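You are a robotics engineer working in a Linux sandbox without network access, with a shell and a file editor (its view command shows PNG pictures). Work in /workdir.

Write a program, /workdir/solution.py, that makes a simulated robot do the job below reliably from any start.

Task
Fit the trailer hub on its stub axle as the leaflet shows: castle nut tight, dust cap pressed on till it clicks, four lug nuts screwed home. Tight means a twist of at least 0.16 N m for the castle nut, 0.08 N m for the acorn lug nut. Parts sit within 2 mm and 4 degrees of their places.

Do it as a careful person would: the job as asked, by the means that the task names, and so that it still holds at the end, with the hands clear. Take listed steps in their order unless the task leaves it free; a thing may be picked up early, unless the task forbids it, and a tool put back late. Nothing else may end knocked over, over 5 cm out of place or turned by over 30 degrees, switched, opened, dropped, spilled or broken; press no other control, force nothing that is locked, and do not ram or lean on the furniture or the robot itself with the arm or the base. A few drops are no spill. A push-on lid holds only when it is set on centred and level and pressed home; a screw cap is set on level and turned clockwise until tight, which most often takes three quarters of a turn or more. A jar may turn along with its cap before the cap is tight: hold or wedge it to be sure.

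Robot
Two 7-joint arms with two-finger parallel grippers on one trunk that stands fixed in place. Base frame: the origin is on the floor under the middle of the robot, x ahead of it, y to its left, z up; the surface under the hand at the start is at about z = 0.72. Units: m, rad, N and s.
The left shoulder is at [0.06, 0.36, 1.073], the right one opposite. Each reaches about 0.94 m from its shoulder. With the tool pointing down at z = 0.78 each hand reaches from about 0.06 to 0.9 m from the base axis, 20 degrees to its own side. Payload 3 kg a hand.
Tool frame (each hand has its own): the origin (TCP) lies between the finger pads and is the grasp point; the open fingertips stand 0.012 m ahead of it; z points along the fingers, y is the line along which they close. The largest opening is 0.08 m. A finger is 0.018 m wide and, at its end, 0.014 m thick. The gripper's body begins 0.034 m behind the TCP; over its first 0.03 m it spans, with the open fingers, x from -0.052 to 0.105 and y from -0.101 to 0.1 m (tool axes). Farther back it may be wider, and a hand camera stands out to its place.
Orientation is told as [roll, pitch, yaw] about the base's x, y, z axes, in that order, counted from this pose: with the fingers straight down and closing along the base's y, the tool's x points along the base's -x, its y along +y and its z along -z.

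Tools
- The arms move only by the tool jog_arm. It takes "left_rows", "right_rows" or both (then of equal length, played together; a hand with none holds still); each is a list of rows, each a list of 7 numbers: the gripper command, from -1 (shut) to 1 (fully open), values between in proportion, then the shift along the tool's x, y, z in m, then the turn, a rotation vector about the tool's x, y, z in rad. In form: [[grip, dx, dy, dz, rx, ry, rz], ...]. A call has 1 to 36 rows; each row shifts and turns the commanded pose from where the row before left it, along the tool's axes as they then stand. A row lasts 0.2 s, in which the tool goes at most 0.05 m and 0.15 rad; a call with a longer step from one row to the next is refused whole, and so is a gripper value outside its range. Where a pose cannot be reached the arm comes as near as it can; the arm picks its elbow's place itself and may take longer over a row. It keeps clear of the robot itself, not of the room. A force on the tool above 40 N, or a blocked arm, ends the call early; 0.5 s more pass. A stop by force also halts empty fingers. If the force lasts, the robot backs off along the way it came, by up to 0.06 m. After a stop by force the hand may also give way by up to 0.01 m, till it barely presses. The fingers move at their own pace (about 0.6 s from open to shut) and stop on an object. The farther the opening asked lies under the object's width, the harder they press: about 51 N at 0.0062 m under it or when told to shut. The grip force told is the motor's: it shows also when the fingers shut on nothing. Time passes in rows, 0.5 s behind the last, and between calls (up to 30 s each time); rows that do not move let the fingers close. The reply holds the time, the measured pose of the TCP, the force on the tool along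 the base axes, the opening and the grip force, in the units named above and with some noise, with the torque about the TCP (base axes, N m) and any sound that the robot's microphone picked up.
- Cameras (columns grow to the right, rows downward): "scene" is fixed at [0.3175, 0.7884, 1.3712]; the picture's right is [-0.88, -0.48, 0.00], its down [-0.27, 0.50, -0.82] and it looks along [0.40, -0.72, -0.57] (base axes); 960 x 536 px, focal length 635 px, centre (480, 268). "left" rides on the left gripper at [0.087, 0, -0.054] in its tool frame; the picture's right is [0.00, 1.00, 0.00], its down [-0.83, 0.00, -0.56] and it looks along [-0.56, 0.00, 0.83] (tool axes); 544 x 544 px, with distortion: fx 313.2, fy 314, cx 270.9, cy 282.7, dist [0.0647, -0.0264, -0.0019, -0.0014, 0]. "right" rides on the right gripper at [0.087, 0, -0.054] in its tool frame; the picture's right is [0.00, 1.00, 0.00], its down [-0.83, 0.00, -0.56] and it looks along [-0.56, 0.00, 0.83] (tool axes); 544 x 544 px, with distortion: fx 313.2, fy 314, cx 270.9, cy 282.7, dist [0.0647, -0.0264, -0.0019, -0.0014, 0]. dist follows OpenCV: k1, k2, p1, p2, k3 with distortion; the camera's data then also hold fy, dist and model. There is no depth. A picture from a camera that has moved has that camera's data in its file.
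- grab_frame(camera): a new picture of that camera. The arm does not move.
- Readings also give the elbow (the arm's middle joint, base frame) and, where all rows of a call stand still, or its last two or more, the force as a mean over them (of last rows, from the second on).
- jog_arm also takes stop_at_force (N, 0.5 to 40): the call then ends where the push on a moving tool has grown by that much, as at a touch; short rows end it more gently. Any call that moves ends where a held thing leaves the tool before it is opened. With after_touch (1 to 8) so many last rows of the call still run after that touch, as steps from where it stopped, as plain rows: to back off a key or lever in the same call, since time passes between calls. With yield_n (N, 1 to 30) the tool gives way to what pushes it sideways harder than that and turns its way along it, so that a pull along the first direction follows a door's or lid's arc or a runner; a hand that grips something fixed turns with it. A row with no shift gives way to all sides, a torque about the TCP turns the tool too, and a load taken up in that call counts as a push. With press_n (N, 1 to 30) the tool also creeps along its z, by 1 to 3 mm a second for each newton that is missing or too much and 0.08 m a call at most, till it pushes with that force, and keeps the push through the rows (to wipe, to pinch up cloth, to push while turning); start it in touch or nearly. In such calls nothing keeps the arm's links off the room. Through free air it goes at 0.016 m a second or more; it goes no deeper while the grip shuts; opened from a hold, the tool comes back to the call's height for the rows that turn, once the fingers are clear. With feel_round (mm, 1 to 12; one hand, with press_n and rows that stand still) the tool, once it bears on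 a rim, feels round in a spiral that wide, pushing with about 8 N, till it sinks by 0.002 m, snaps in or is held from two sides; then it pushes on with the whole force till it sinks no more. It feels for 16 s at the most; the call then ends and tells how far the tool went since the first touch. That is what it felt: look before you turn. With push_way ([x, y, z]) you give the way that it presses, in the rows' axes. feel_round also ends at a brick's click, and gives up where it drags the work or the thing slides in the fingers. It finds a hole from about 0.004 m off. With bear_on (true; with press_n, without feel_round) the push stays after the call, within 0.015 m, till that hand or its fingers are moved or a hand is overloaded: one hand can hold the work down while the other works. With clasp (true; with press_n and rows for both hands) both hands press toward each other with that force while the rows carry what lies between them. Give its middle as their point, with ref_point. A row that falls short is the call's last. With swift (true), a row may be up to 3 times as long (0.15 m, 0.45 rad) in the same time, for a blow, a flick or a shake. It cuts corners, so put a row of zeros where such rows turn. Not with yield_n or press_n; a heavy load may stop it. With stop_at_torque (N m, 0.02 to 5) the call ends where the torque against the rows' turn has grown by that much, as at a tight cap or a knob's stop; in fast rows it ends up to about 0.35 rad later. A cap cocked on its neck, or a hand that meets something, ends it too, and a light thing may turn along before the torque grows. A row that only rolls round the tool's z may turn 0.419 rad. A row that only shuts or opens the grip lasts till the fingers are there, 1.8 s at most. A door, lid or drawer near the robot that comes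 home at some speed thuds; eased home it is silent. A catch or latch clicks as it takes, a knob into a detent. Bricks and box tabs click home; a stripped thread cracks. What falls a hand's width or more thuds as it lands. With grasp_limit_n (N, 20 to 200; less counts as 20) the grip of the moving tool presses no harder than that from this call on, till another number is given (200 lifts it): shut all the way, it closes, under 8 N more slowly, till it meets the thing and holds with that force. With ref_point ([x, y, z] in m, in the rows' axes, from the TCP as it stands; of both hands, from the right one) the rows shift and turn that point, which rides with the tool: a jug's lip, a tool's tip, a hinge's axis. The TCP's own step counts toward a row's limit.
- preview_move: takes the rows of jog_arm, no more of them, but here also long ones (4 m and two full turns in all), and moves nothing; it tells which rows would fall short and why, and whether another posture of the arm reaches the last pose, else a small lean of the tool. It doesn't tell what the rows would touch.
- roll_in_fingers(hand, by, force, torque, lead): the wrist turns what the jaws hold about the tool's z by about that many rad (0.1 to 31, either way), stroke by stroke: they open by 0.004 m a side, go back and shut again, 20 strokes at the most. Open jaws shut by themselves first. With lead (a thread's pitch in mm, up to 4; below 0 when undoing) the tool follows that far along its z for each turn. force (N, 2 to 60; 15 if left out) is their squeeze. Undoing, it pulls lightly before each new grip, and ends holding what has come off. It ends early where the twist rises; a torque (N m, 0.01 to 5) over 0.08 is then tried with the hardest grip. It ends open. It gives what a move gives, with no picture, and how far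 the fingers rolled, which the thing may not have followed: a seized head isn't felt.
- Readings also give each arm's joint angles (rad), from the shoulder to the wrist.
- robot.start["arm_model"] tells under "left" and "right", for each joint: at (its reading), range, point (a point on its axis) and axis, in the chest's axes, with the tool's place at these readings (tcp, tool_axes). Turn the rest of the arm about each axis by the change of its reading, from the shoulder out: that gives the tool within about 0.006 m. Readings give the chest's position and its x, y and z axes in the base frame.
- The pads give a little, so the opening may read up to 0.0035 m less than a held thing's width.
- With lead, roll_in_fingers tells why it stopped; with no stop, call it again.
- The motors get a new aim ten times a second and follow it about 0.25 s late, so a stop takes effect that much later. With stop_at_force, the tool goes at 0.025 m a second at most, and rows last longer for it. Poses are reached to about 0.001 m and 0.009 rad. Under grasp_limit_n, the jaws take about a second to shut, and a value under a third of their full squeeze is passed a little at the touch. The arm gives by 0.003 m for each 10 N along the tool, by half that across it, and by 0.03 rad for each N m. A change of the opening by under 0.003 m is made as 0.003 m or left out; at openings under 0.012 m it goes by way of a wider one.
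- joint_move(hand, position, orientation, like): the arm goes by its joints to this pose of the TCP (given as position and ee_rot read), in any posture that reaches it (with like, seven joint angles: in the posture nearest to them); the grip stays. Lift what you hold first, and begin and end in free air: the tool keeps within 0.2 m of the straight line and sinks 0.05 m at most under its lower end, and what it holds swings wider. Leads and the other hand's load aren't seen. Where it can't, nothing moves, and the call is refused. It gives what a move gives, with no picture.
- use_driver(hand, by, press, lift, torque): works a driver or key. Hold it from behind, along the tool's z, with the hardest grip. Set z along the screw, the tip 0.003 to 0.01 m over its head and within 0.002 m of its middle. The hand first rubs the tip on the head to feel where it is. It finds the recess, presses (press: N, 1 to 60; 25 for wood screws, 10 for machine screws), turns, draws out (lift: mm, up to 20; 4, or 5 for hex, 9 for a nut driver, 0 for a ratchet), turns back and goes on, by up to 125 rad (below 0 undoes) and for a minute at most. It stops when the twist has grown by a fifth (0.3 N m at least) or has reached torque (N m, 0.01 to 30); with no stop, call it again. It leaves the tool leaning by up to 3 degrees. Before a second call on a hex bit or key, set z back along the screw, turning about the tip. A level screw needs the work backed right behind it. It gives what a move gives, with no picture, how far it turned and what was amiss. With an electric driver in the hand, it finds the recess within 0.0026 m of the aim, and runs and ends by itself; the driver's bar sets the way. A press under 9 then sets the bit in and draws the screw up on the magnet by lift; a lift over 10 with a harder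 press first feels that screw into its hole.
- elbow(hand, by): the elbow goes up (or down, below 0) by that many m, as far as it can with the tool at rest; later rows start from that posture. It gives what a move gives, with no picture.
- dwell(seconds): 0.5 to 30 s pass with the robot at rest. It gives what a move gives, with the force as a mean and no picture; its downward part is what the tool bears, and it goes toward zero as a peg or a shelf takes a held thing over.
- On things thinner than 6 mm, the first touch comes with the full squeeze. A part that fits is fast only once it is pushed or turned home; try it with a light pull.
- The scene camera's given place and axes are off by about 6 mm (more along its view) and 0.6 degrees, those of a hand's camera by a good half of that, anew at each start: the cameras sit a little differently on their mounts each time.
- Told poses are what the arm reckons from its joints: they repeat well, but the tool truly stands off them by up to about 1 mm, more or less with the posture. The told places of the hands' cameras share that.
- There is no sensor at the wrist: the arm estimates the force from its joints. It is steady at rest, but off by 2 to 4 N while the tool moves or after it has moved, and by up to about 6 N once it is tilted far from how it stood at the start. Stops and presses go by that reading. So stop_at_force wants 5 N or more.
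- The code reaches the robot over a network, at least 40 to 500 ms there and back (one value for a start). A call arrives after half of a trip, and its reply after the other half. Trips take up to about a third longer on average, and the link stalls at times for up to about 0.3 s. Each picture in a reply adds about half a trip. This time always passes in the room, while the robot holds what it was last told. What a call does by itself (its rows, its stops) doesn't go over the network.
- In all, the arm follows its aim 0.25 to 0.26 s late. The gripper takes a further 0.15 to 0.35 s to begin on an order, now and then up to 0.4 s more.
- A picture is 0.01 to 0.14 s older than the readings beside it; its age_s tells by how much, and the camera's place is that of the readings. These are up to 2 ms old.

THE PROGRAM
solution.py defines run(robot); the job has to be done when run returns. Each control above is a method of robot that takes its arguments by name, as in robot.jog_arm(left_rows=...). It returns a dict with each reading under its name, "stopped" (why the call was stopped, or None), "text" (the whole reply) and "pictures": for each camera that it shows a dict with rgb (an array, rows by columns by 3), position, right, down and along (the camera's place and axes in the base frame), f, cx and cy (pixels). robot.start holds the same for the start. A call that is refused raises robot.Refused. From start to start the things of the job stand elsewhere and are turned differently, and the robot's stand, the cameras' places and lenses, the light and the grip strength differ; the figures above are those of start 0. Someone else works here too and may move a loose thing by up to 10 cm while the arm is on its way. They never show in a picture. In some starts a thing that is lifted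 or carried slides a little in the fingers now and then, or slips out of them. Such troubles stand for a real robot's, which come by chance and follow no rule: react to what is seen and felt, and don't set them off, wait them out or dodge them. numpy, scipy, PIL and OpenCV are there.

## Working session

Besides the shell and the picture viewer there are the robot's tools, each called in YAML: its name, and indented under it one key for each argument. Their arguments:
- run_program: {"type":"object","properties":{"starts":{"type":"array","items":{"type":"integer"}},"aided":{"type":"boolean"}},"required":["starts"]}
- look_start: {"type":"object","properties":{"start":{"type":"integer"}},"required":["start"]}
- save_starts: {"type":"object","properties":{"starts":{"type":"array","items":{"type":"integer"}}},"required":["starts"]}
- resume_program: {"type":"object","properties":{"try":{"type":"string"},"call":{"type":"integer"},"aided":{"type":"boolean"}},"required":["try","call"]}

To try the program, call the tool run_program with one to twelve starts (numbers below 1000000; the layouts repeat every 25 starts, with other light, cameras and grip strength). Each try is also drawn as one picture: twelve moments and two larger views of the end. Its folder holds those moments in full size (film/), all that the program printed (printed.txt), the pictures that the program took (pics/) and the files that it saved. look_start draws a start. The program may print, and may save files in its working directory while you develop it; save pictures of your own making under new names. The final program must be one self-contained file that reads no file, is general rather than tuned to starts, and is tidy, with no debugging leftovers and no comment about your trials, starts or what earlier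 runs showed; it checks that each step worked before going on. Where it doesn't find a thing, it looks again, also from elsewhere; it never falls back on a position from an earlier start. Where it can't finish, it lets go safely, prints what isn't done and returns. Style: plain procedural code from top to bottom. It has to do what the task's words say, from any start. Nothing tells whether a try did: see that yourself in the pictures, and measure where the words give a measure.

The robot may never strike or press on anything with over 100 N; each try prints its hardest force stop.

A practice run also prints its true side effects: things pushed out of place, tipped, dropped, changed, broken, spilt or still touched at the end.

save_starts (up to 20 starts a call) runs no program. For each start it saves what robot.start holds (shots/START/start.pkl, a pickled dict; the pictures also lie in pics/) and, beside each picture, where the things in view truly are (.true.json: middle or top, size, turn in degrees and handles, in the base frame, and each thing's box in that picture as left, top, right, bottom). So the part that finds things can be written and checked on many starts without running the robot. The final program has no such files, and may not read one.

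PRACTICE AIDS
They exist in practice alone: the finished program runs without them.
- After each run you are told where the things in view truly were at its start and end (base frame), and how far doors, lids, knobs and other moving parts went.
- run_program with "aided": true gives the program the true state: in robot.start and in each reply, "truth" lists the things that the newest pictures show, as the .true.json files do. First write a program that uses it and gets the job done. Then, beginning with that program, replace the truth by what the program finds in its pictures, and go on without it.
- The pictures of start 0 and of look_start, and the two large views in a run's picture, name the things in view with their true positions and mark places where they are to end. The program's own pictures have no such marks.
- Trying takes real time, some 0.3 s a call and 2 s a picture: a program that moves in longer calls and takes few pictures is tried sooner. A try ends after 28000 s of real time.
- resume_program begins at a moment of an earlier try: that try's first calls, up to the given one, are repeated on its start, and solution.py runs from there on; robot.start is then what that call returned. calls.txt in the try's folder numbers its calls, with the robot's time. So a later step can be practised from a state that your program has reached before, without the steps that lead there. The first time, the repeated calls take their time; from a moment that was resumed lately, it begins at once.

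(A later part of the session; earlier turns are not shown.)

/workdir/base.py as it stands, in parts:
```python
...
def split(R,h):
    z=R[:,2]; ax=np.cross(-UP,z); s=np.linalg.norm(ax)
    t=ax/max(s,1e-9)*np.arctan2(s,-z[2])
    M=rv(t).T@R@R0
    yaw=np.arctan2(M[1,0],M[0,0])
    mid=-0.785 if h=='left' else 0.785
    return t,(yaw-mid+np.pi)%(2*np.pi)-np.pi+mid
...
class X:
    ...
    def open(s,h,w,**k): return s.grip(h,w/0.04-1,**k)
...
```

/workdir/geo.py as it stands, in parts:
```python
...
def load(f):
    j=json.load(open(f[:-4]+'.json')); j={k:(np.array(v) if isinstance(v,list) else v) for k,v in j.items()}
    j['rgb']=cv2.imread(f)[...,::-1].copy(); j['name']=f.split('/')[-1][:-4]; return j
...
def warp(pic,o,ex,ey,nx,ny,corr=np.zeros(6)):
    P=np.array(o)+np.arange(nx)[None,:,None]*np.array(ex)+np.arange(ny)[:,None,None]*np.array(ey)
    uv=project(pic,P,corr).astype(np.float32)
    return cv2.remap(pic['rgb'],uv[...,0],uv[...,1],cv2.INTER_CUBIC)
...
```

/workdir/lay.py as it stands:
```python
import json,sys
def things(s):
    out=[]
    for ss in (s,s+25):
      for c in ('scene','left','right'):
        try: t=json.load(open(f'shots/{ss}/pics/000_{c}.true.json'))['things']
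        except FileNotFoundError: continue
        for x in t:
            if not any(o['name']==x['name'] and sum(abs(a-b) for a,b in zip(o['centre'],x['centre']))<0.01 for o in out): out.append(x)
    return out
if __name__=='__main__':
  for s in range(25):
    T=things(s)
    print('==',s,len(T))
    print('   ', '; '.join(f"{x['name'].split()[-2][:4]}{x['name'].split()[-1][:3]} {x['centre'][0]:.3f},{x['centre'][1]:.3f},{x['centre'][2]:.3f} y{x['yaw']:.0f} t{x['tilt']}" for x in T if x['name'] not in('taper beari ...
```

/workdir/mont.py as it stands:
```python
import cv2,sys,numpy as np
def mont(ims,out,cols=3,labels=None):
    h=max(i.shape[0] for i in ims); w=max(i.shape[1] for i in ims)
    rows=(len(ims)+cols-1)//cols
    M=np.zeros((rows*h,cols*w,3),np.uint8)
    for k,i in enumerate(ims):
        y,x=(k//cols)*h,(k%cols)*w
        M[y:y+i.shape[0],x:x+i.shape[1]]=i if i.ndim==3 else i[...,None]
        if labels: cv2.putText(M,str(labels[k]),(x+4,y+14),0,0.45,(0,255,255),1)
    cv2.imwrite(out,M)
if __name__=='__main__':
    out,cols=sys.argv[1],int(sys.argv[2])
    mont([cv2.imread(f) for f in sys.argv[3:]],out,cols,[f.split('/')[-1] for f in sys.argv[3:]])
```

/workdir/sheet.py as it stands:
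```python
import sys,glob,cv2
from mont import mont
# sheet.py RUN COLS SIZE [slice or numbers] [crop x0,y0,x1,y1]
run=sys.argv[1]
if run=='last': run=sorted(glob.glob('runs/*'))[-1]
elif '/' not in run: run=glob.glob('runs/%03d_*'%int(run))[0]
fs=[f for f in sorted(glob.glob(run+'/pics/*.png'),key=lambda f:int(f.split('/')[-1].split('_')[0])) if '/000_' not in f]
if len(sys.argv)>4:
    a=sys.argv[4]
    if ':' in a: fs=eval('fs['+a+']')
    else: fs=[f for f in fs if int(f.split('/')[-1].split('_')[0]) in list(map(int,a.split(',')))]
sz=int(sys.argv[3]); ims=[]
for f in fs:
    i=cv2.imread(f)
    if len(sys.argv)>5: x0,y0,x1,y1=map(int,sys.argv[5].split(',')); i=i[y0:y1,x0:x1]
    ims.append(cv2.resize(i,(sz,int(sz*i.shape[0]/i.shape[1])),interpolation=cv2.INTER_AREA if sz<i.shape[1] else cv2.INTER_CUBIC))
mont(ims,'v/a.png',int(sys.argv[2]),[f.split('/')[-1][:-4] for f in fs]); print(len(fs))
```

View /workdir/v/a.png

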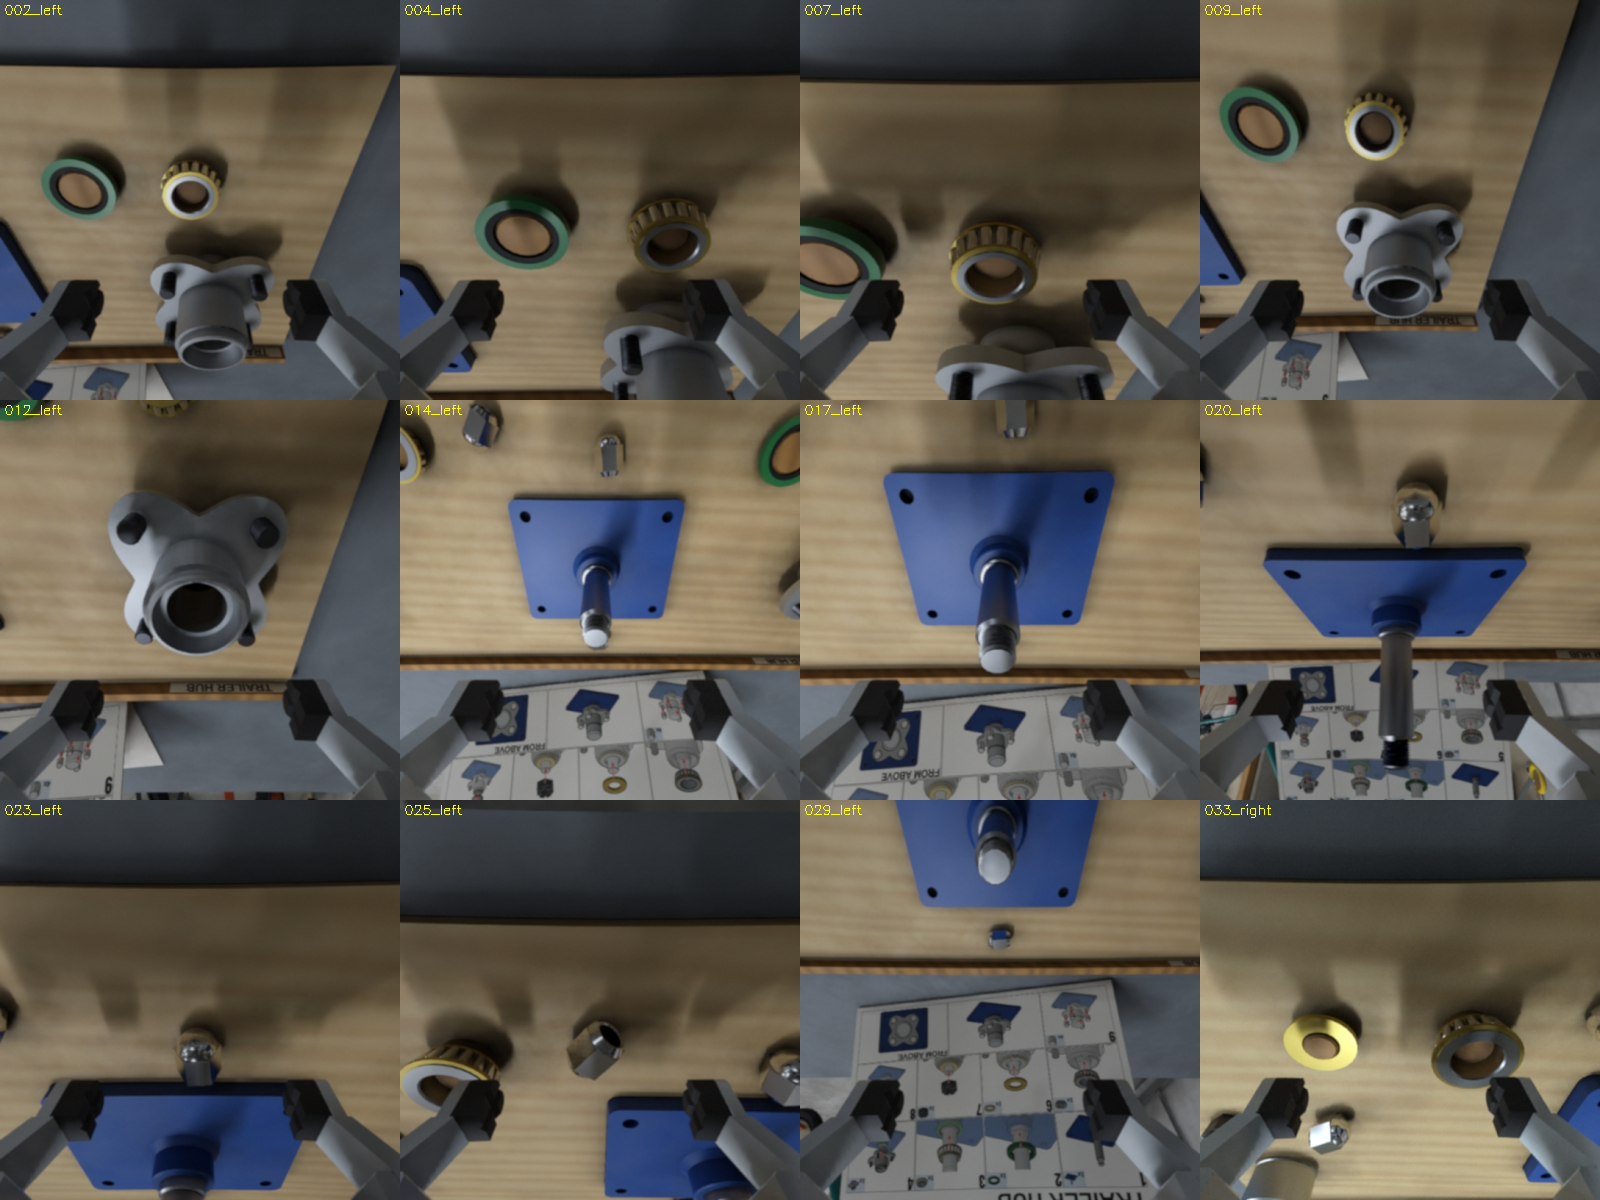

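```bash
cd /workdir; cat >> lay.py <<'E'
def axle(T):
    for t in T:
        if 'stub' in t['name']: return t['centre'][:2]
    for t in T:
        if 'board' in t['name']: return [t['centre'][0]+0.01,t['centre'][1]]
E
python - <<'E'
from lay import *
for s in range(25):
    T=things(s); ax=axle(T)
    print(s,'ax %.3f %.3f'%tuple(ax),' '.join('%s(%d,%d,%d|%d,%s)'%(t['name'].split()[-2][:4] if 'nut' in t['name'] else t['name'].split()[-1][:3],*[round((t['centre'][i]-[ax[0],ax[1],0.732][i])*1000) for i in range(3)],t['yaw'],t['tilt']) for t in T if any(k in t['name'] for k in('nut','cap','alloy'))))
E
cat runs/009_start30/solution.py; cat runs/008_start30/solution.py
```

```text
0 ax 0.765 0.170 hub(2,261,38|88,0) cast(-11,-331,7|-112,0) cap(68,-312,18|135,0) lug(109,1,10|5,90) lug(-19,-253,10|-153,90) lug(-104,11,10|-85,90) lug(-122,-94,10|53,90)
import sys
sys.path.insert(0,'/workdir')
from base import *
def run(robot):
    t0=time.time()
    x=X(robot); h='left'; x.verbose=False
    o=np.array([0.0008,0.0006,0.0006]); D=np.radians
    def true(name,near):
        T=x.truth['things'] if isinstance(x.truth,dict) else x.truth
        return min([t for t in T if name in t['name']],key=lambda t:np.linalg.norm(np.array(t['centre'])-near))
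    p=np.array([0.604,-0.121,0.7465])+o
    x.go(h,[p[0],p[1],0.92],[D(-71),0,0],g=0); x.go(h,p+[0,0,0.02]); x.go(h,p,step=0.01)
    x.grip(h,-1,grasp_limit_n=25); x.note(h,'grip'); x.by(h,[0,0,0.04],step=0.02); x.snap(h)
    q=np.array([0.63,0.25,0.7475]); x.go(h,q+[0,0,0.04],[D(20),0,0]); x.go(h,q,step=0.01); x.open(h,0.04); x.by(h,[0,0,0.06]); x.snap(h)
    t=true('lug',q); print(t); a=D(t['yaw']-90); d=np.array([np.cos(a),np.sin(a),0])
    c=np.array([*t['centre'][:2],0.7425])+o; p=c+0.002*d+[0,0,0.0055]; R=tool(a,-D(45))
    x.go(h,p+[0,0,0.06],R); x.go(h,p+[0,0,0.02]); x.go(h,p,step=0.005,stop_at_force=8); x.note(h,'at'); x.snap(h)
    x.grip(h,-1,grasp_limit_n=40); x.note(h,'grip'); pm,Rm=x.pose(h); off=Rm.T@(c-pm); off[1]=0; print('off',off)
    x.by(h,[0,0,0.06],step=0.02); x.snap(h)
    S=np.array([0.765+0.0508*np.cos(D(190)),0.17+0.0508*np.sin(D(190)),0.8145])+o
    def at(z,phi): 
        R=tool(D(10+phi),D(45)); return S+[0,0,z+0.014]-R@off,R
    x.go(h,[0.65,0.2,0.88]); x.go(h,[0.66,0.17,0.88],at(0,30)[1]); x.go(h,*at(0.02,30)); x.snap(h); print(true('lug',S))
    x.go(h,*at(0.004,30)); x.settle(h,at(0.004,30)[0]); x.snap(h); x.verbose=True
    x.by(h,[0,0,-0.02],step=0.002,stop_at_force=6); x.snap(h); print(true('lug',S))
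    z=x.pose(h)[0][2]-at(0,30)[0][2]; print('z',z)
    x.follow(h,[at(z-0.001,phi) for phi in np.linspace(30,-30,9)[1:]]); x.snap(h); print(true('lug',S),true('alloy',S))
    x.open(h,0.031); x.snap(h); print(true('lug',S))
    print('real',time.time()-t0)
import sys
sys.path.insert(0,'/workdir')
from base import *
def run(robot):
    t0=time.time()
    x=X(robot); h='left'
    o=np.array([0.0008,0.0006,0.0006])
    A=np.array([0.765,0.17,0])+o
    x.g[h]=0.15
    x.go(h,A+[0,0,0.862],[-np.pi,0,0])
    for st in range(3):
        x.go(h,A+[0,0,0.862],[np.pi/3,0,0],g=0.15,ang=0.4); x.grip(h,-1,grasp_limit_n=40)
        for k in range(1,9):
            r=x.go(h,A+[0,0,0.862],[np.pi/3-k*np.pi/6,0,0],ang=0.14,stop_at_torque=0.4)
            if r['stopped']: break
        x.snap(h,show=['castle','alloy'])
        if r['stopped']:
            print(r['stopped'])
            for k in range(3):
                x.go(h,x.cmd[h][0],rv([0,0,-0.01])@x.cmd[h][1])
            x.snap(h,show=['castle','alloy'])
            break
        x.grip(h,0.15)
    x.grip(h,0.15); x.snap(h,show=['castle','alloy'])
    x.go(h,A+[0,0,0.92]); 
    p=np.array([0.601,0.107,0.757])+o
    x.go(h,[p[0],p[1],0.92],[0,0,0],g=1); x.go(h,p+[0,0,0.03]); x.go(h,p,step=0.01); x.settle(h,p)
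    x.grip(h,-1,grasp_limit_n=20); x.by(h,[0,0,0.02],step=0.005); x.snap(h,show=['cap']); x.go(h,[p[0],p[1],0.92])
    x.go(h,A+[0,0,0.92]); x.go(h,A+[0,0,0.895]); x.settle(h,A+[0,0,0.895]); x.snap(h,show=['cap'])
    x.go(h,A+[0,0,0.85],step=0.003,stop_at_force=7,tag='down'); x.snap(h,show=['cap','alloy'])
    x.grip(h,1); x.go(h,A+[0,0,0.90]); x.snap(h,show=['cap','alloy']); x.grip(h,-1)
    x.go(h,A+[0,0,0.87],step=0.003,stop_at_force=7,tag='down')
    for k in range(14):
        r=x.by(h,[0,0,-0.0012])
        if r['stopped'] or r['left_force'][2]>34: break
    x.snap(h,show=['cap','alloy'])
    x.go(h,A+[0,0,0.92]); x.snap(h,show=['cap','alloy'])
    # spin the hub by its barrel
    x.go(h,A+[0,0,0.92],[0,0,0],g=1); x.go(h,A+[0,0,0.836],step=0.02,stop_at_force=8); x.grip(h,-1,grasp_limit_n=20)
    for k in range(1,4): x.go(h,x.cmd[h][0],[0.1*k,0,0],ang=0.03,stop_at_torque=0.4); x.snap(h,show=['cap','alloy'])
    x.grip(h,1); x.go(h,A+[0,0,0.92]); x.snap(h,show=['cap','alloy']); x.go(h,A+[-0.05,0,0.92])
    print('real',time.time()-t0)Traceback (most recent call last):
  File "<stdin>", line 4, in <module>
TypeError: 'NoneType' object is not iterable
```

```bash
cd /workdir; cat >> lay.py <<'E'
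    for t in T:
        if 'seal' in t['name']: return [t['centre'][0]+0.105,t['centre'][1]-0.165]
    for t in T:
        if 'washer' in t['name']: return [t['centre'][0]+0.105,t['centre'][1]+0.245]
E
python - <<'E'
from lay import *
for s in range(25):
    T=things(s); ax=axle(T)
    if ax is None: print(s,[t['name'] for t in T]); continue
    print(s,'ax %.3f %.3f'%tuple(ax),' '.join('%s(%d,%d,%d|%d,%s)'%(t['name'].split()[-2][:4] if 'nut' in t['name'] else t['name'].split()[-1][:3],*[round((t['centre'][i]-[ax[0],ax[1],0.732][i])*1000) for i in range(3)],t['yaw'],t['tilt']) for t in T if any(k in t['name'] for k in('nut','cap','alloy'))))
E
python sheet.py 9 4 400
```

```text
0 ax 0.765 0.170 hub(2,261,38|88,0) cast(-11,-331,7|-112,0) cap(68,-312,18|135,0) lug(109,1,10|5,90) lug(-19,-253,10|-153,90) lug(-104,11,10|-85,90) lug(-122,-94,10|53,90)
1 ax 0.765 0.020 hub(90,199,38|17,0) cast(-187,-368,2|-49,28) cap(20,-303,18|-105,0) lug(-205,-2,-2|-164,90) lug(-156,-230,10|-30,90) lug(-173,-141,10|0,90) lug(133,-249,10|91,90)
2 ax 0.765 0.070 hub(88,195,38|-12,0) cast(-186,-141,5|-167,39) cap(-27,-311,18|178,0) lug(-191,104,1|-130,115) lug(-110,36,10|-85,90) lug(-150,-299,10|-71,90) lug(-7,-380,-1|-116,90)
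3 ax 0.815 0.120 hub(5,169,38|-51,0) cast(-174,-82,7|-123,0) cap(-191,-328,15|4,21) lug(-121,-9,10|12,90) lug(92,-243,10|-75,90) lug(-162,-151,10|-113,90) lug(-45,-350,10|106,90)
4 ax 0.765 0.220 hub(21,267,38|35,0) cast(87,-279,7|83,0) cap(-191,-31,15|51,21) lug(-189,-375,-1|71,90) lug(47,-120,10|11,90) lug(-59,-290,10|-101,90) lug(-102,43,10|-66,90)
5 ax 0.765 0.170 hub(22,189,38|-48,0) cast(130,-263,7|89,0) cap(-164,-63,18|30,0) lug(-50,-286,10|1,90) lug(-80,-341,10|146,90) lug(105,-156,10|-131,90) lug(-161,-290,10|-161,90)
6 ax 0.765 0.170 hub(18,256,38|167,0) cast(98,-324,7|-21,0) cap(-38,-257,18|10,0) lug(132,27,10|124,90) lug(-117,-28,10|87,90) lug(-196,-165,-2|-126,90) lug(22,-357,10|144,90)
7 ax 0.765 0.120 hub(67,268,38|69,0) cast(22,-382,-5|-111,0) cap(-94,-328,18|-87,0) lug(62,-316,10|-110,90) lug(-166,-239,10|90,90) lug(-45,117,10|-50,90) lug(-50,-115,10|-27,90)
8 ax 0.765 0.170 hub(22,276,38|103,0) cast(130,-280,7|-85,0) cap(-143,-28,18|-8,0) lug(-75,-382,-2|-129,90) lug(80,-393,-2|-74,90) lug(-154,-216,10|-136,90) lug(106,112,10|151,90)
9 ax 0.765 0.020 hub(14,157,38|84,0) cast(-167,-202,7|-47,0) cap(-159,-327,18|-105,0) lug(55,-137,10|-101,90) lug(-55,-128,10|-168,90) lug(87,-334,10|31,90) lug(93,-230,10|-54,90)
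10 ax 0.765 0.070 hub(67,277,38|-23,0) cast(-42,-208,7|-100,0) cap(-149,-383,13|-46,17) lug(39,176,10|-42,90) lug(-122,-74,10|80,90) lug(129,-205,10|-77,90) lug(58,-144,10|28,90)
11 ax 0.765 0.020 hub(27,164,38|-177,0) cast(-2,-322,7|-151,0) cap(-144,-88,18|-112,0) lug(-40,-124,10|42,90) lug(-154,-344,10|-137,90) lug(63,-301,10|8,90) lug(130,-192,10|107,90)
12 ax 0.765 0.120 hub(-13,299,38|91,0) cast(25,-172,7|-21,0) cap(-162,-359,15|106,23) lug(-90,-114,10|167,90) lug(-42,-184,10|-178,90) lug(-162,-61,10|125,90) lug(13,-407,-1|78,90)
13 ax 0.765 0.120 hub(11,259,38|113,0) cast(-70,-377,2|-30,26) cap(21,-254,18|-73,0) lug(106,-49,10|107,90) lug(-152,17,10|-166,90) lug(34,-379,-1|-64,96) lug(-197,-371,-2|25,90)
14 ax 0.765 0.020 hub(56,256,38|135,0) cast(-142,-364,7|43,0) cap(119,-222,18|-167,0) lug(-197,-7,-2|24,90) lug(62,-299,10|-90,90) lug(-118,-34,10|-171,90) lug(-193,-89,-1|-180,90)
15 ax 0.765 0.120 hub(89,210,38|-11,0) cast(-156,-383,1|103,24) cap(-138,-25,18|13,0) lug(-144,52,10|-90,90) lug(3,-279,10|88,90) lug(-173,-257,10|136,90) lug(-143,-332,10|7,90)
16 ax 0.765 0.120 hub(21,311,38|61,0) cast(72,-317,7|51,0) cap(-176,-178,18|-102,0) lug(-134,36,10|49,90) lug(-138,-110,10|28,90) lug(131,131,10|-50,90) lug(1,-116,10|-87,90)
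17 ax 0.765 0.170 hub(70,240,38|73,0) cast(55,-265,7|91,0) cap(-160,-8,18|-24,0) lug(-124,-88,10|176,90) lug(-21,-381,-1|-41,90) lug(107,-288,10|-151,90) lug(115,34,10|-26,90)
18 ax 0.765 0.020 hub(21,246,38|14,0) cast(-42,-346,7|-135,0) cap(-188,-222,16|-12,25) lug(132,-178,10|60,90) lug(-138,42,10|41,90) lug(109,-109,10|-132,90) lug(-170,-28,10|-175,90)
19 ax 0.765 0.120 hub(17,185,38|-4,0) cast(-190,-185,3|-69,30) cap(70,-374,15|42,24) lug(53,-206,10|-172,90) lug(-163,-25,10|112,90) lug(-177,-303,10|1,90) lug(-11,-379,-1|125,90)
20 ax 0.765 0.120 hub(40,309,38|112,0) cast(-30,-181,7|-71,0) cap(-69,-335,18|-5,0) lug(-115,-2,10|53,90) lug(77,-356,10|-179,90) lug(120,-162,10|-81,90) lug(0,-236,10|162,90)
21 ax 0.765 0.120 hub(-1,244,38|-90,0) cast(-88,-383,-5|79,0) cap(-15,-336,18|-24,0) lug(129,88,10|157,90) lug(-169,-379,2|-157,65) lug(-156,-62,10|-59,90) lug(58,-339,10|-61,90)
22 ax 0.815 0.170 hub(-127,340,38|-8,0) cast(48,-283,7|40,0) cap(-167,-296,18|91,0) lug(-54,-241,10|-23,90) lug(-66,-382,-1|110,90) lug(-148,-231,10|103,90) lug(2,-228,10|-76,90)
23 ax 0.765 0.170 hub(52,280,38|-41,0) cast(10,-241,7|11,0) cap(-184,-357,13|-175,16) lug(-195,-258,-1|5,90) lug(-162,-131,10|179,90) lug(102,-238,10|114,90) lug(-196,-204,-1|82,90)
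24 ax 0.765 0.120 hub(4,309,38|-103,0) cast(53,-221,7|95,0) cap(-147,-337,18|-40,0) lug(-174,-69,10|135,90) lug(-196,-214,-2|141,90) lug(95,-16,10|85,90) lug(-127,-58,10|-103,90)
7
```

View /workdir/v/a.png

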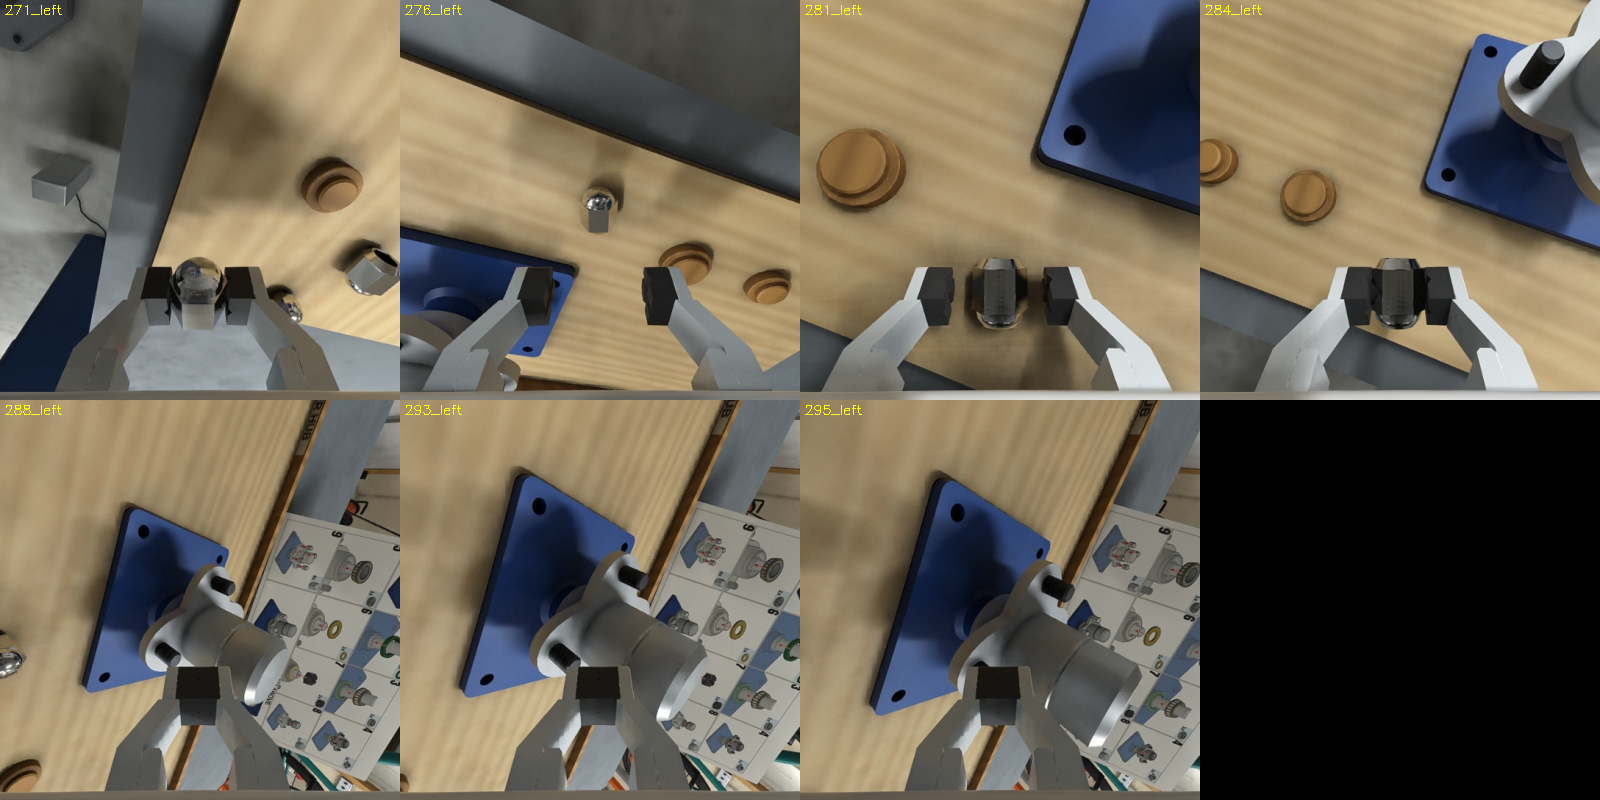

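```bash
cd /workdir; cat t1.py; cat runs/005_start30/solution.py; cat runs/006_start30/solution.py; python - <<'E'
import cv2,pickle
from mont import mont
ims=[cv2.resize(cv2.imread(f'shots/{s}/pics/000_left.png'),(240,240),interpolation=cv2.INTER_AREA) for s in range(0,40)]
mont(ims,'v/a.png',8,[str(s) for s in range(40)])
d=pickle.load(open('shots/0/start.pkl','rb')); print(d.keys()); print(d['arm_model']['left']); print({k:v for k,v in d['pictures']['left'].items() if k!='rgb'})
E
```

```text
from geo import *
from mont import mont
import pickle
fs=sorted(glob.glob('runs/005_start30/pics/*.png'))
out={}
for hand in ('left','right'):
  pics=[load(f) for f in fs if hand in f]
  pics=pics[:11] if hand=='left' else pics[:5]
  obs=[];ims=[]
  for p in pics:
    for sx in(-1,1):
      for sy in (-1,1):
        P=np.array([0.765+sx*0.057,0.17+sy*0.072,0.74]); uv=project(p,P)
        if not(20<uv[0]<524 and 20<uv[1]<370): continue
        s=0.0002;n=131
        w=warp(p,P-[s*65,s*65,0],[s,0,0],[0,s,0],n,n).astype(np.float32)
        b=cv2.GaussianBlur(w[...,2],(0,0),2)
        k=np.zeros((61,61),np.float32); rr=np.hypot(*np.mgrid[-30:31,-30:31])
        k[rr<20]=-1/(rr<20).sum(); k[(rr>23)&(rr<30)]=1/((rr>23)&(rr<30)).sum()
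        r=cv2.filter2D(b,-1,k)[25:-25,25:-25]; iy,ix=np.unravel_index(r.argmax(),r.shape); ix+=25;iy+=25
        yy,xx=np.mgrid[:n,:n]; d=np.hypot(xx-ix,yy-iy); bg=np.median(b[(d>28)&(d<33)]); dk=np.median(b[d<12])
        m=np.clip((bg-b)/(bg-dk)*3-1,0,1)*(d<30)
        cx,cy=(m*xx).sum()/m.sum(),(m*yy).sum()/m.sum()
        Q=P+[(cx-65)*s,(cy-65)*s,0]
        if r.max()>15: obs.append((p,sx,sy,project(p,Q),np.sqrt(m.sum()/np.pi)*s))
        im=w.astype(np.uint8)[...,::-1].copy(); cv2.circle(im,(int(cx),int(cy)),2,(0,255,0)); ims.append(im)
  print('radius',np.median([o[4] for o in obs]))
  def res(v):
    c,s=np.cos(v[9]),np.sin(v[9])
    return np.concatenate([project(p,v[6:9]+[c*sx*v[10]-s*sy*v[11],s*sx*v[10]+c*sy*v[11],0],v[:6])-uv for p,sx,sy,uv,_ in obs])
  v=least_squares(res,np.r_[np.zeros(6),0.765,0.17,0.74,0,0.057,0.072],loss='soft_l1',f_scale=0.5,x_scale=0.001).x
  print(hand,v[:6],v[6:]*1000,np.round(np.hypot(*res(v).reshape(-1,2).T),1))
  out[hand]=v[:6]
  if hand=='left': mont(ims,'v/a.png',12)
pickle.dump(out,open('corr30.pkl','wb'))
import sys
sys.path.insert(0,'/workdir')
from base import *
def run(robot):
    x=X(robot); h='left'; x.verbose=False
    A=np.array([0.765,0.17,0.76])
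    x.go('right',[0.45,-0.45,1.05],[0,0,0])
    for yaw,pitch,d in [(0,0,0.27),(0.8,0,0.27),(1.5,0.0,0.27),(0,-0.3,0.28),(-0.8,0,0.27),(-1.6,0,0.27),(-2.4,-0.3,0.27),(-3.0,-0.3,0.27),(0,0.4,0.27),(0,0.8,0.27)]:
        x.look(h,A,d,yaw,pitch); x.note(h,'cal')
    x.look(h,[0.765,0.17,0.80],0.17,0,0.8); x.note(h,'axle')
    x.look(h,[0.765,0.17,0.845],0.125,0,0.8); x.note(h,'axle')
    x.go(h,[0.66,0.2,0.92],[0,0.3,0])
    H=[0.787,0.359,0.775]
    for yaw,pitch,d in [(0,0.0,0.19),(0,0.4,0.185),(0,0.75,0.175),(-0.8,0.0,0.19),(0.5,0,0.19),(0,-0.3,0.23)]:
        x.look(h,H,d,yaw,pitch,safe=0.9); x.note(h,'hub')
    for T in ([0.66,0.335,0.745],[0.66,0.415,0.747],[0.66,0.005,0.747],[0.601,0.107,0.755],[0.604,-0.12,0.742],[0.66,-0.075,0.742]):
      for k,(yaw,pitch,d) in enumerate([(0,-0.3,0.155),(0,0.0,0.14),(0,0.3,0.135)]):
        x.look(h,T,d,yaw-(0.5 if T[1]<0.05 else 0),pitch,safe=0.88 if k==0 else None); x.note(h,'part')
    x.go(h,[0.6,0.0,0.95],[0,0,0]); x.go(h,[0.5,0.4,1.0],[0,0,0])
    h='right'
    for yaw,pitch,d in [(0.6,0,0.3),(1.3,0.3,0.3),(0.6,0.5,0.3),(0,0.3,0.3)]:
        x.look(h,A,d,yaw,pitch); x.note(h,'cal')
    for T in ([0.715,-0.116,0.742],[0.685,-0.171,0.742]):
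      for k,(yaw,pitch,d) in enumerate([(0,0,0.14),(1.5,0.0,0.14),(-1.2,0.2,0.14)]):
        x.look(h,T,d,yaw,pitch,safe=0.88); x.note(h,'part')
    x.look(h,[0.895,-0.093,0.74],0.17,0.3,0.3,safe=0.88); x.note(h,'castle')
import sys
sys.path.insert(0,'/workdir')
from base import *
def run(robot):
    x=X(robot); h='left'
    o=np.array([0.0008,0.0006,0.0006])
    A=np.array([0.765,0.17,0])+o
    x.go('right',[0.45,-0.45,1.05],[0,0,0])
    def pick(p,w,yaw=0,f=20):
        p=np.array(p)+o
        x.go(h,[p[0],p[1],0.92],[yaw,0,0],g=w/0.04-1); x.go(h,p+[0,0,0.02]); x.go(h,p,step=0.01); x.settle(h,p)
        x.grip(h,-1,grasp_limit_n=f); x.by(h,[0,0,0.02],step=0.005); x.snap(h); x.go(h,[p[0],p[1],0.94])
    def put(z0,z1,w,name,yaw=0):
        x.go(h,A+[0,0,0.94],[yaw,0,0]); x.go(h,A+[0,0,z0]); x.settle(h,A+[0,0,z0]); x.snap(h,show=[name])
        x.go(h,A+[0,0,z1],step=0.005,stop_at_force=7,tag='down'); x.snap(h,show=[name])
        x.open(h,w); x.snap(h,show=[name]); x.go(h,A+[0,0,0.92]); x.go(h,A+[-0.07,0,0.90],[0,0.5,0]); x.snap(h,show=[name]); x.go(h,A+[-0.07,0,0.93],[0,0,0])
    pick([0.66,0.335,0.7455],0.07); put(0.875,0.827,0.06,'seal')
    pick([0.66,0.415,0.7475],0.065); put(0.875,0.827,0.055,'bearing')
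    pick([0.787,0.359,0.797],0.08,yaw=np.radians(-3),f=50); put(0.93,0.827,0.08,'alloy')
    pick([0.66,0.005,0.757],0.065); put(0.885,0.83,0.055,'bearing')
    pick([0.66,-0.075,0.7495],0.055); put(0.885,0.83,0.05,'washer')
    x.snap('scene',show=['seal','bearing','alloy','washer'])
dict_keys(['stopped', 'text', 'clock', 'left_position', 'left_ee_rot', 'left_force', 'left_ft_torque', 'left_width', 'left_grip_force', 'left_joint angles', 'left_elbow', 'right_position', 'right_ee_rot', 'right_force', 'right_ft_torque', 'right_width', 'right_grip_force', 'right_joint angles', 'right_elbow', 'chest position', 'chest axes', 'pictures', 'arm_model'])
{'at': [0.13474, -0.32062, 0.1295, 2.40524, 0.04712, 1.05488, 0.23353], 'range': [[-2.86234, 2.86234], [-1.72788, 1.72788], [-2.86234, 2.86234], [0.10472, 3.03687], [-2.86234, 2.86234], [-0.57596, 3.12414], [-3.64774, 2.07694]], 'point': [[0.06, 0.36, 0.0], [0.06, 0.36, 0.0], [-0.0387, 0.3734, 0.2999], [0.0368, 0.3524, 0.3257], [0.4003, 0.2615, 0.208], [0.4003, 0.2615, 0.208], [0.4859, 0.241, 0.101]], 'axis': [[0.0, 0.0, -1.0], [0.1344, 0.9909, 0.0], [0.3124, -0.0424, -0.949], [0.2548, 0.9661, 0.0407], [-0.846, 0.2023, 0.4932], [0.2324, 0.9726, -0.0002], [-0.0001, 0.0002, 1.0]], 'slides': [False, False, False, False, False, False, False], 'tcp': [0.4859, 0.241, 0.001], 'tool_axes': [[-1.0, 0.0011, -0.0001], [0.0011, 1.0, -0.0002], [0.0001, -0.0002, -1.0]]}
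{'position': array([0.3994, 0.2416, 1.1291]), 'right': array([ 1.6e-03,  1.0e+00, -9.0e-04]), 'down': array([ 0.8264, -0.0009,  0.5631]), 'along': array([ 0.5631, -0.0017, -0.8264]), 'f': 313.2, 'cx': 270.9, 'cy': 282.7, 'fy': 314.0, 'dist': array([ 0.0647, -0.0264, -0.0019, -0.0014,  0.    ]), 'model': 'radial', 'age_s': 0.031}
```

View /workdir/v/a.png

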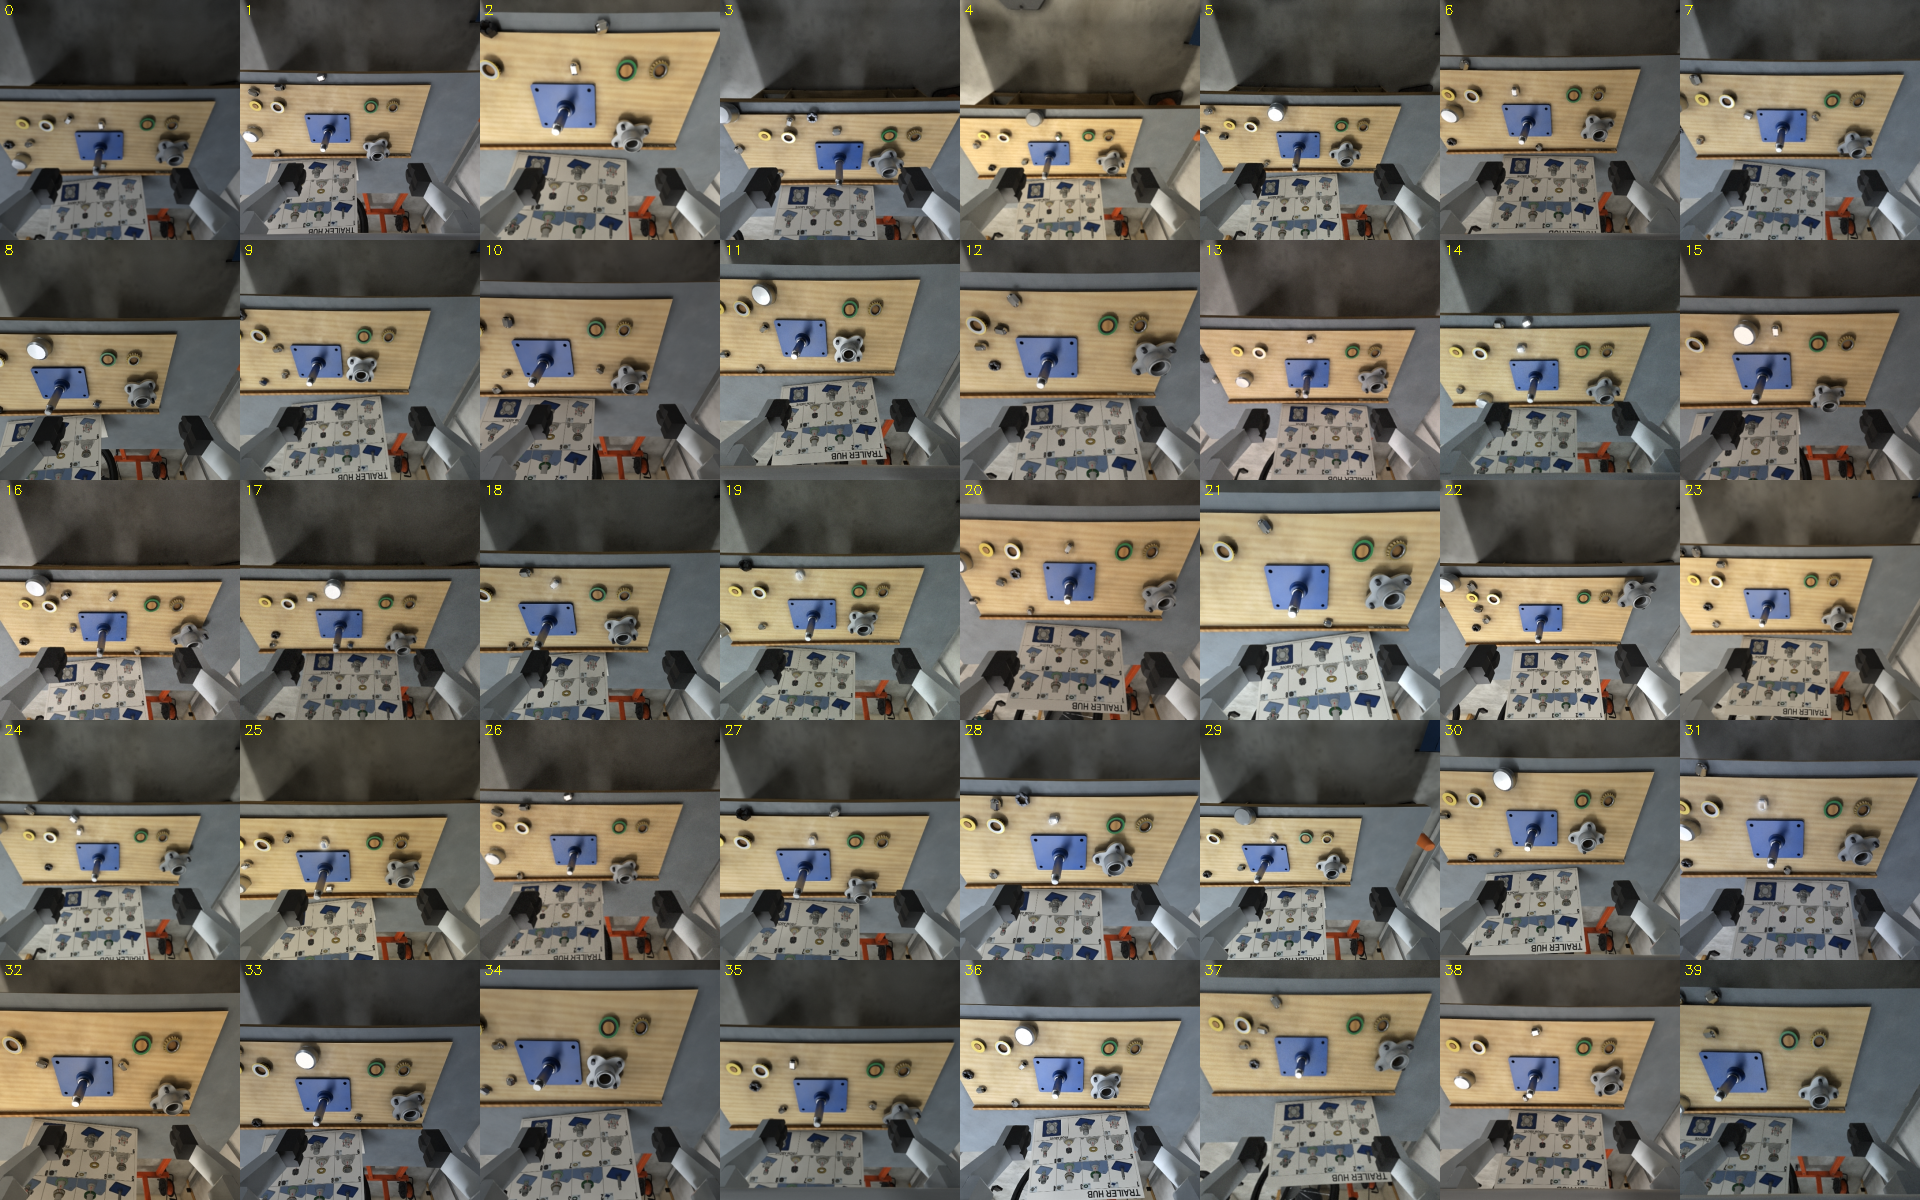

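```bash
cd /workdir; cat > t3.py <<'E'
from geo import *
import pickle
corr=pickle.load(open('corr30.pkl','rb'))['left']
ims=[]
for n in ('276','293'):
    p=load(f'runs/009_start30/pics/{n}_left.png')
    p=dict(p,position=np.array([0.087,0,-0.054]),right=np.array([0,1.,0]),down=np.array([-0.8264,0,-0.5631]),along=np.array([-0.5631,0,0.8264]))
    s=0.0001
    w=warp(p,[0.009,-0.07,0.02],[0,s,0],[0,0,-s],1400,650,corr)[...,::-1].copy()
    for y in range(-70,71,10): cv2.line(w,((y+70)*10,0),((y+70)*10,650),(0,255,0),1); cv2.putText(w,str(y),((y+70)*10,12),0,0.45,(0,0,255))
    for z in range(-40,21,10): cv2.line(w,(0,(20-z)*10),(1400,(20-z)*10),(0,255,0),1); cv2.putText(w,str(z),(0,(20-z)*10),0,0.45,(0,0,255))
    ims.append(w)
cv2.imwrite('v/a.png',np.vstack(ims)); print(corr)
E
python t3.py; python - <<'E'
import cv2
from mont import mont
ims=[cv2.imread(f'/workdir/shots/{s}/pics/000_scene.png')[100:536,100:800] for s in (3,4,22,29)]
mont(ims,'/workdir/v/b.png',2,['3','4','22','29'])
E
```

```text
[ 0.0008  0.0049 -0.0023  0.0006  0.0008  0.0002]
```

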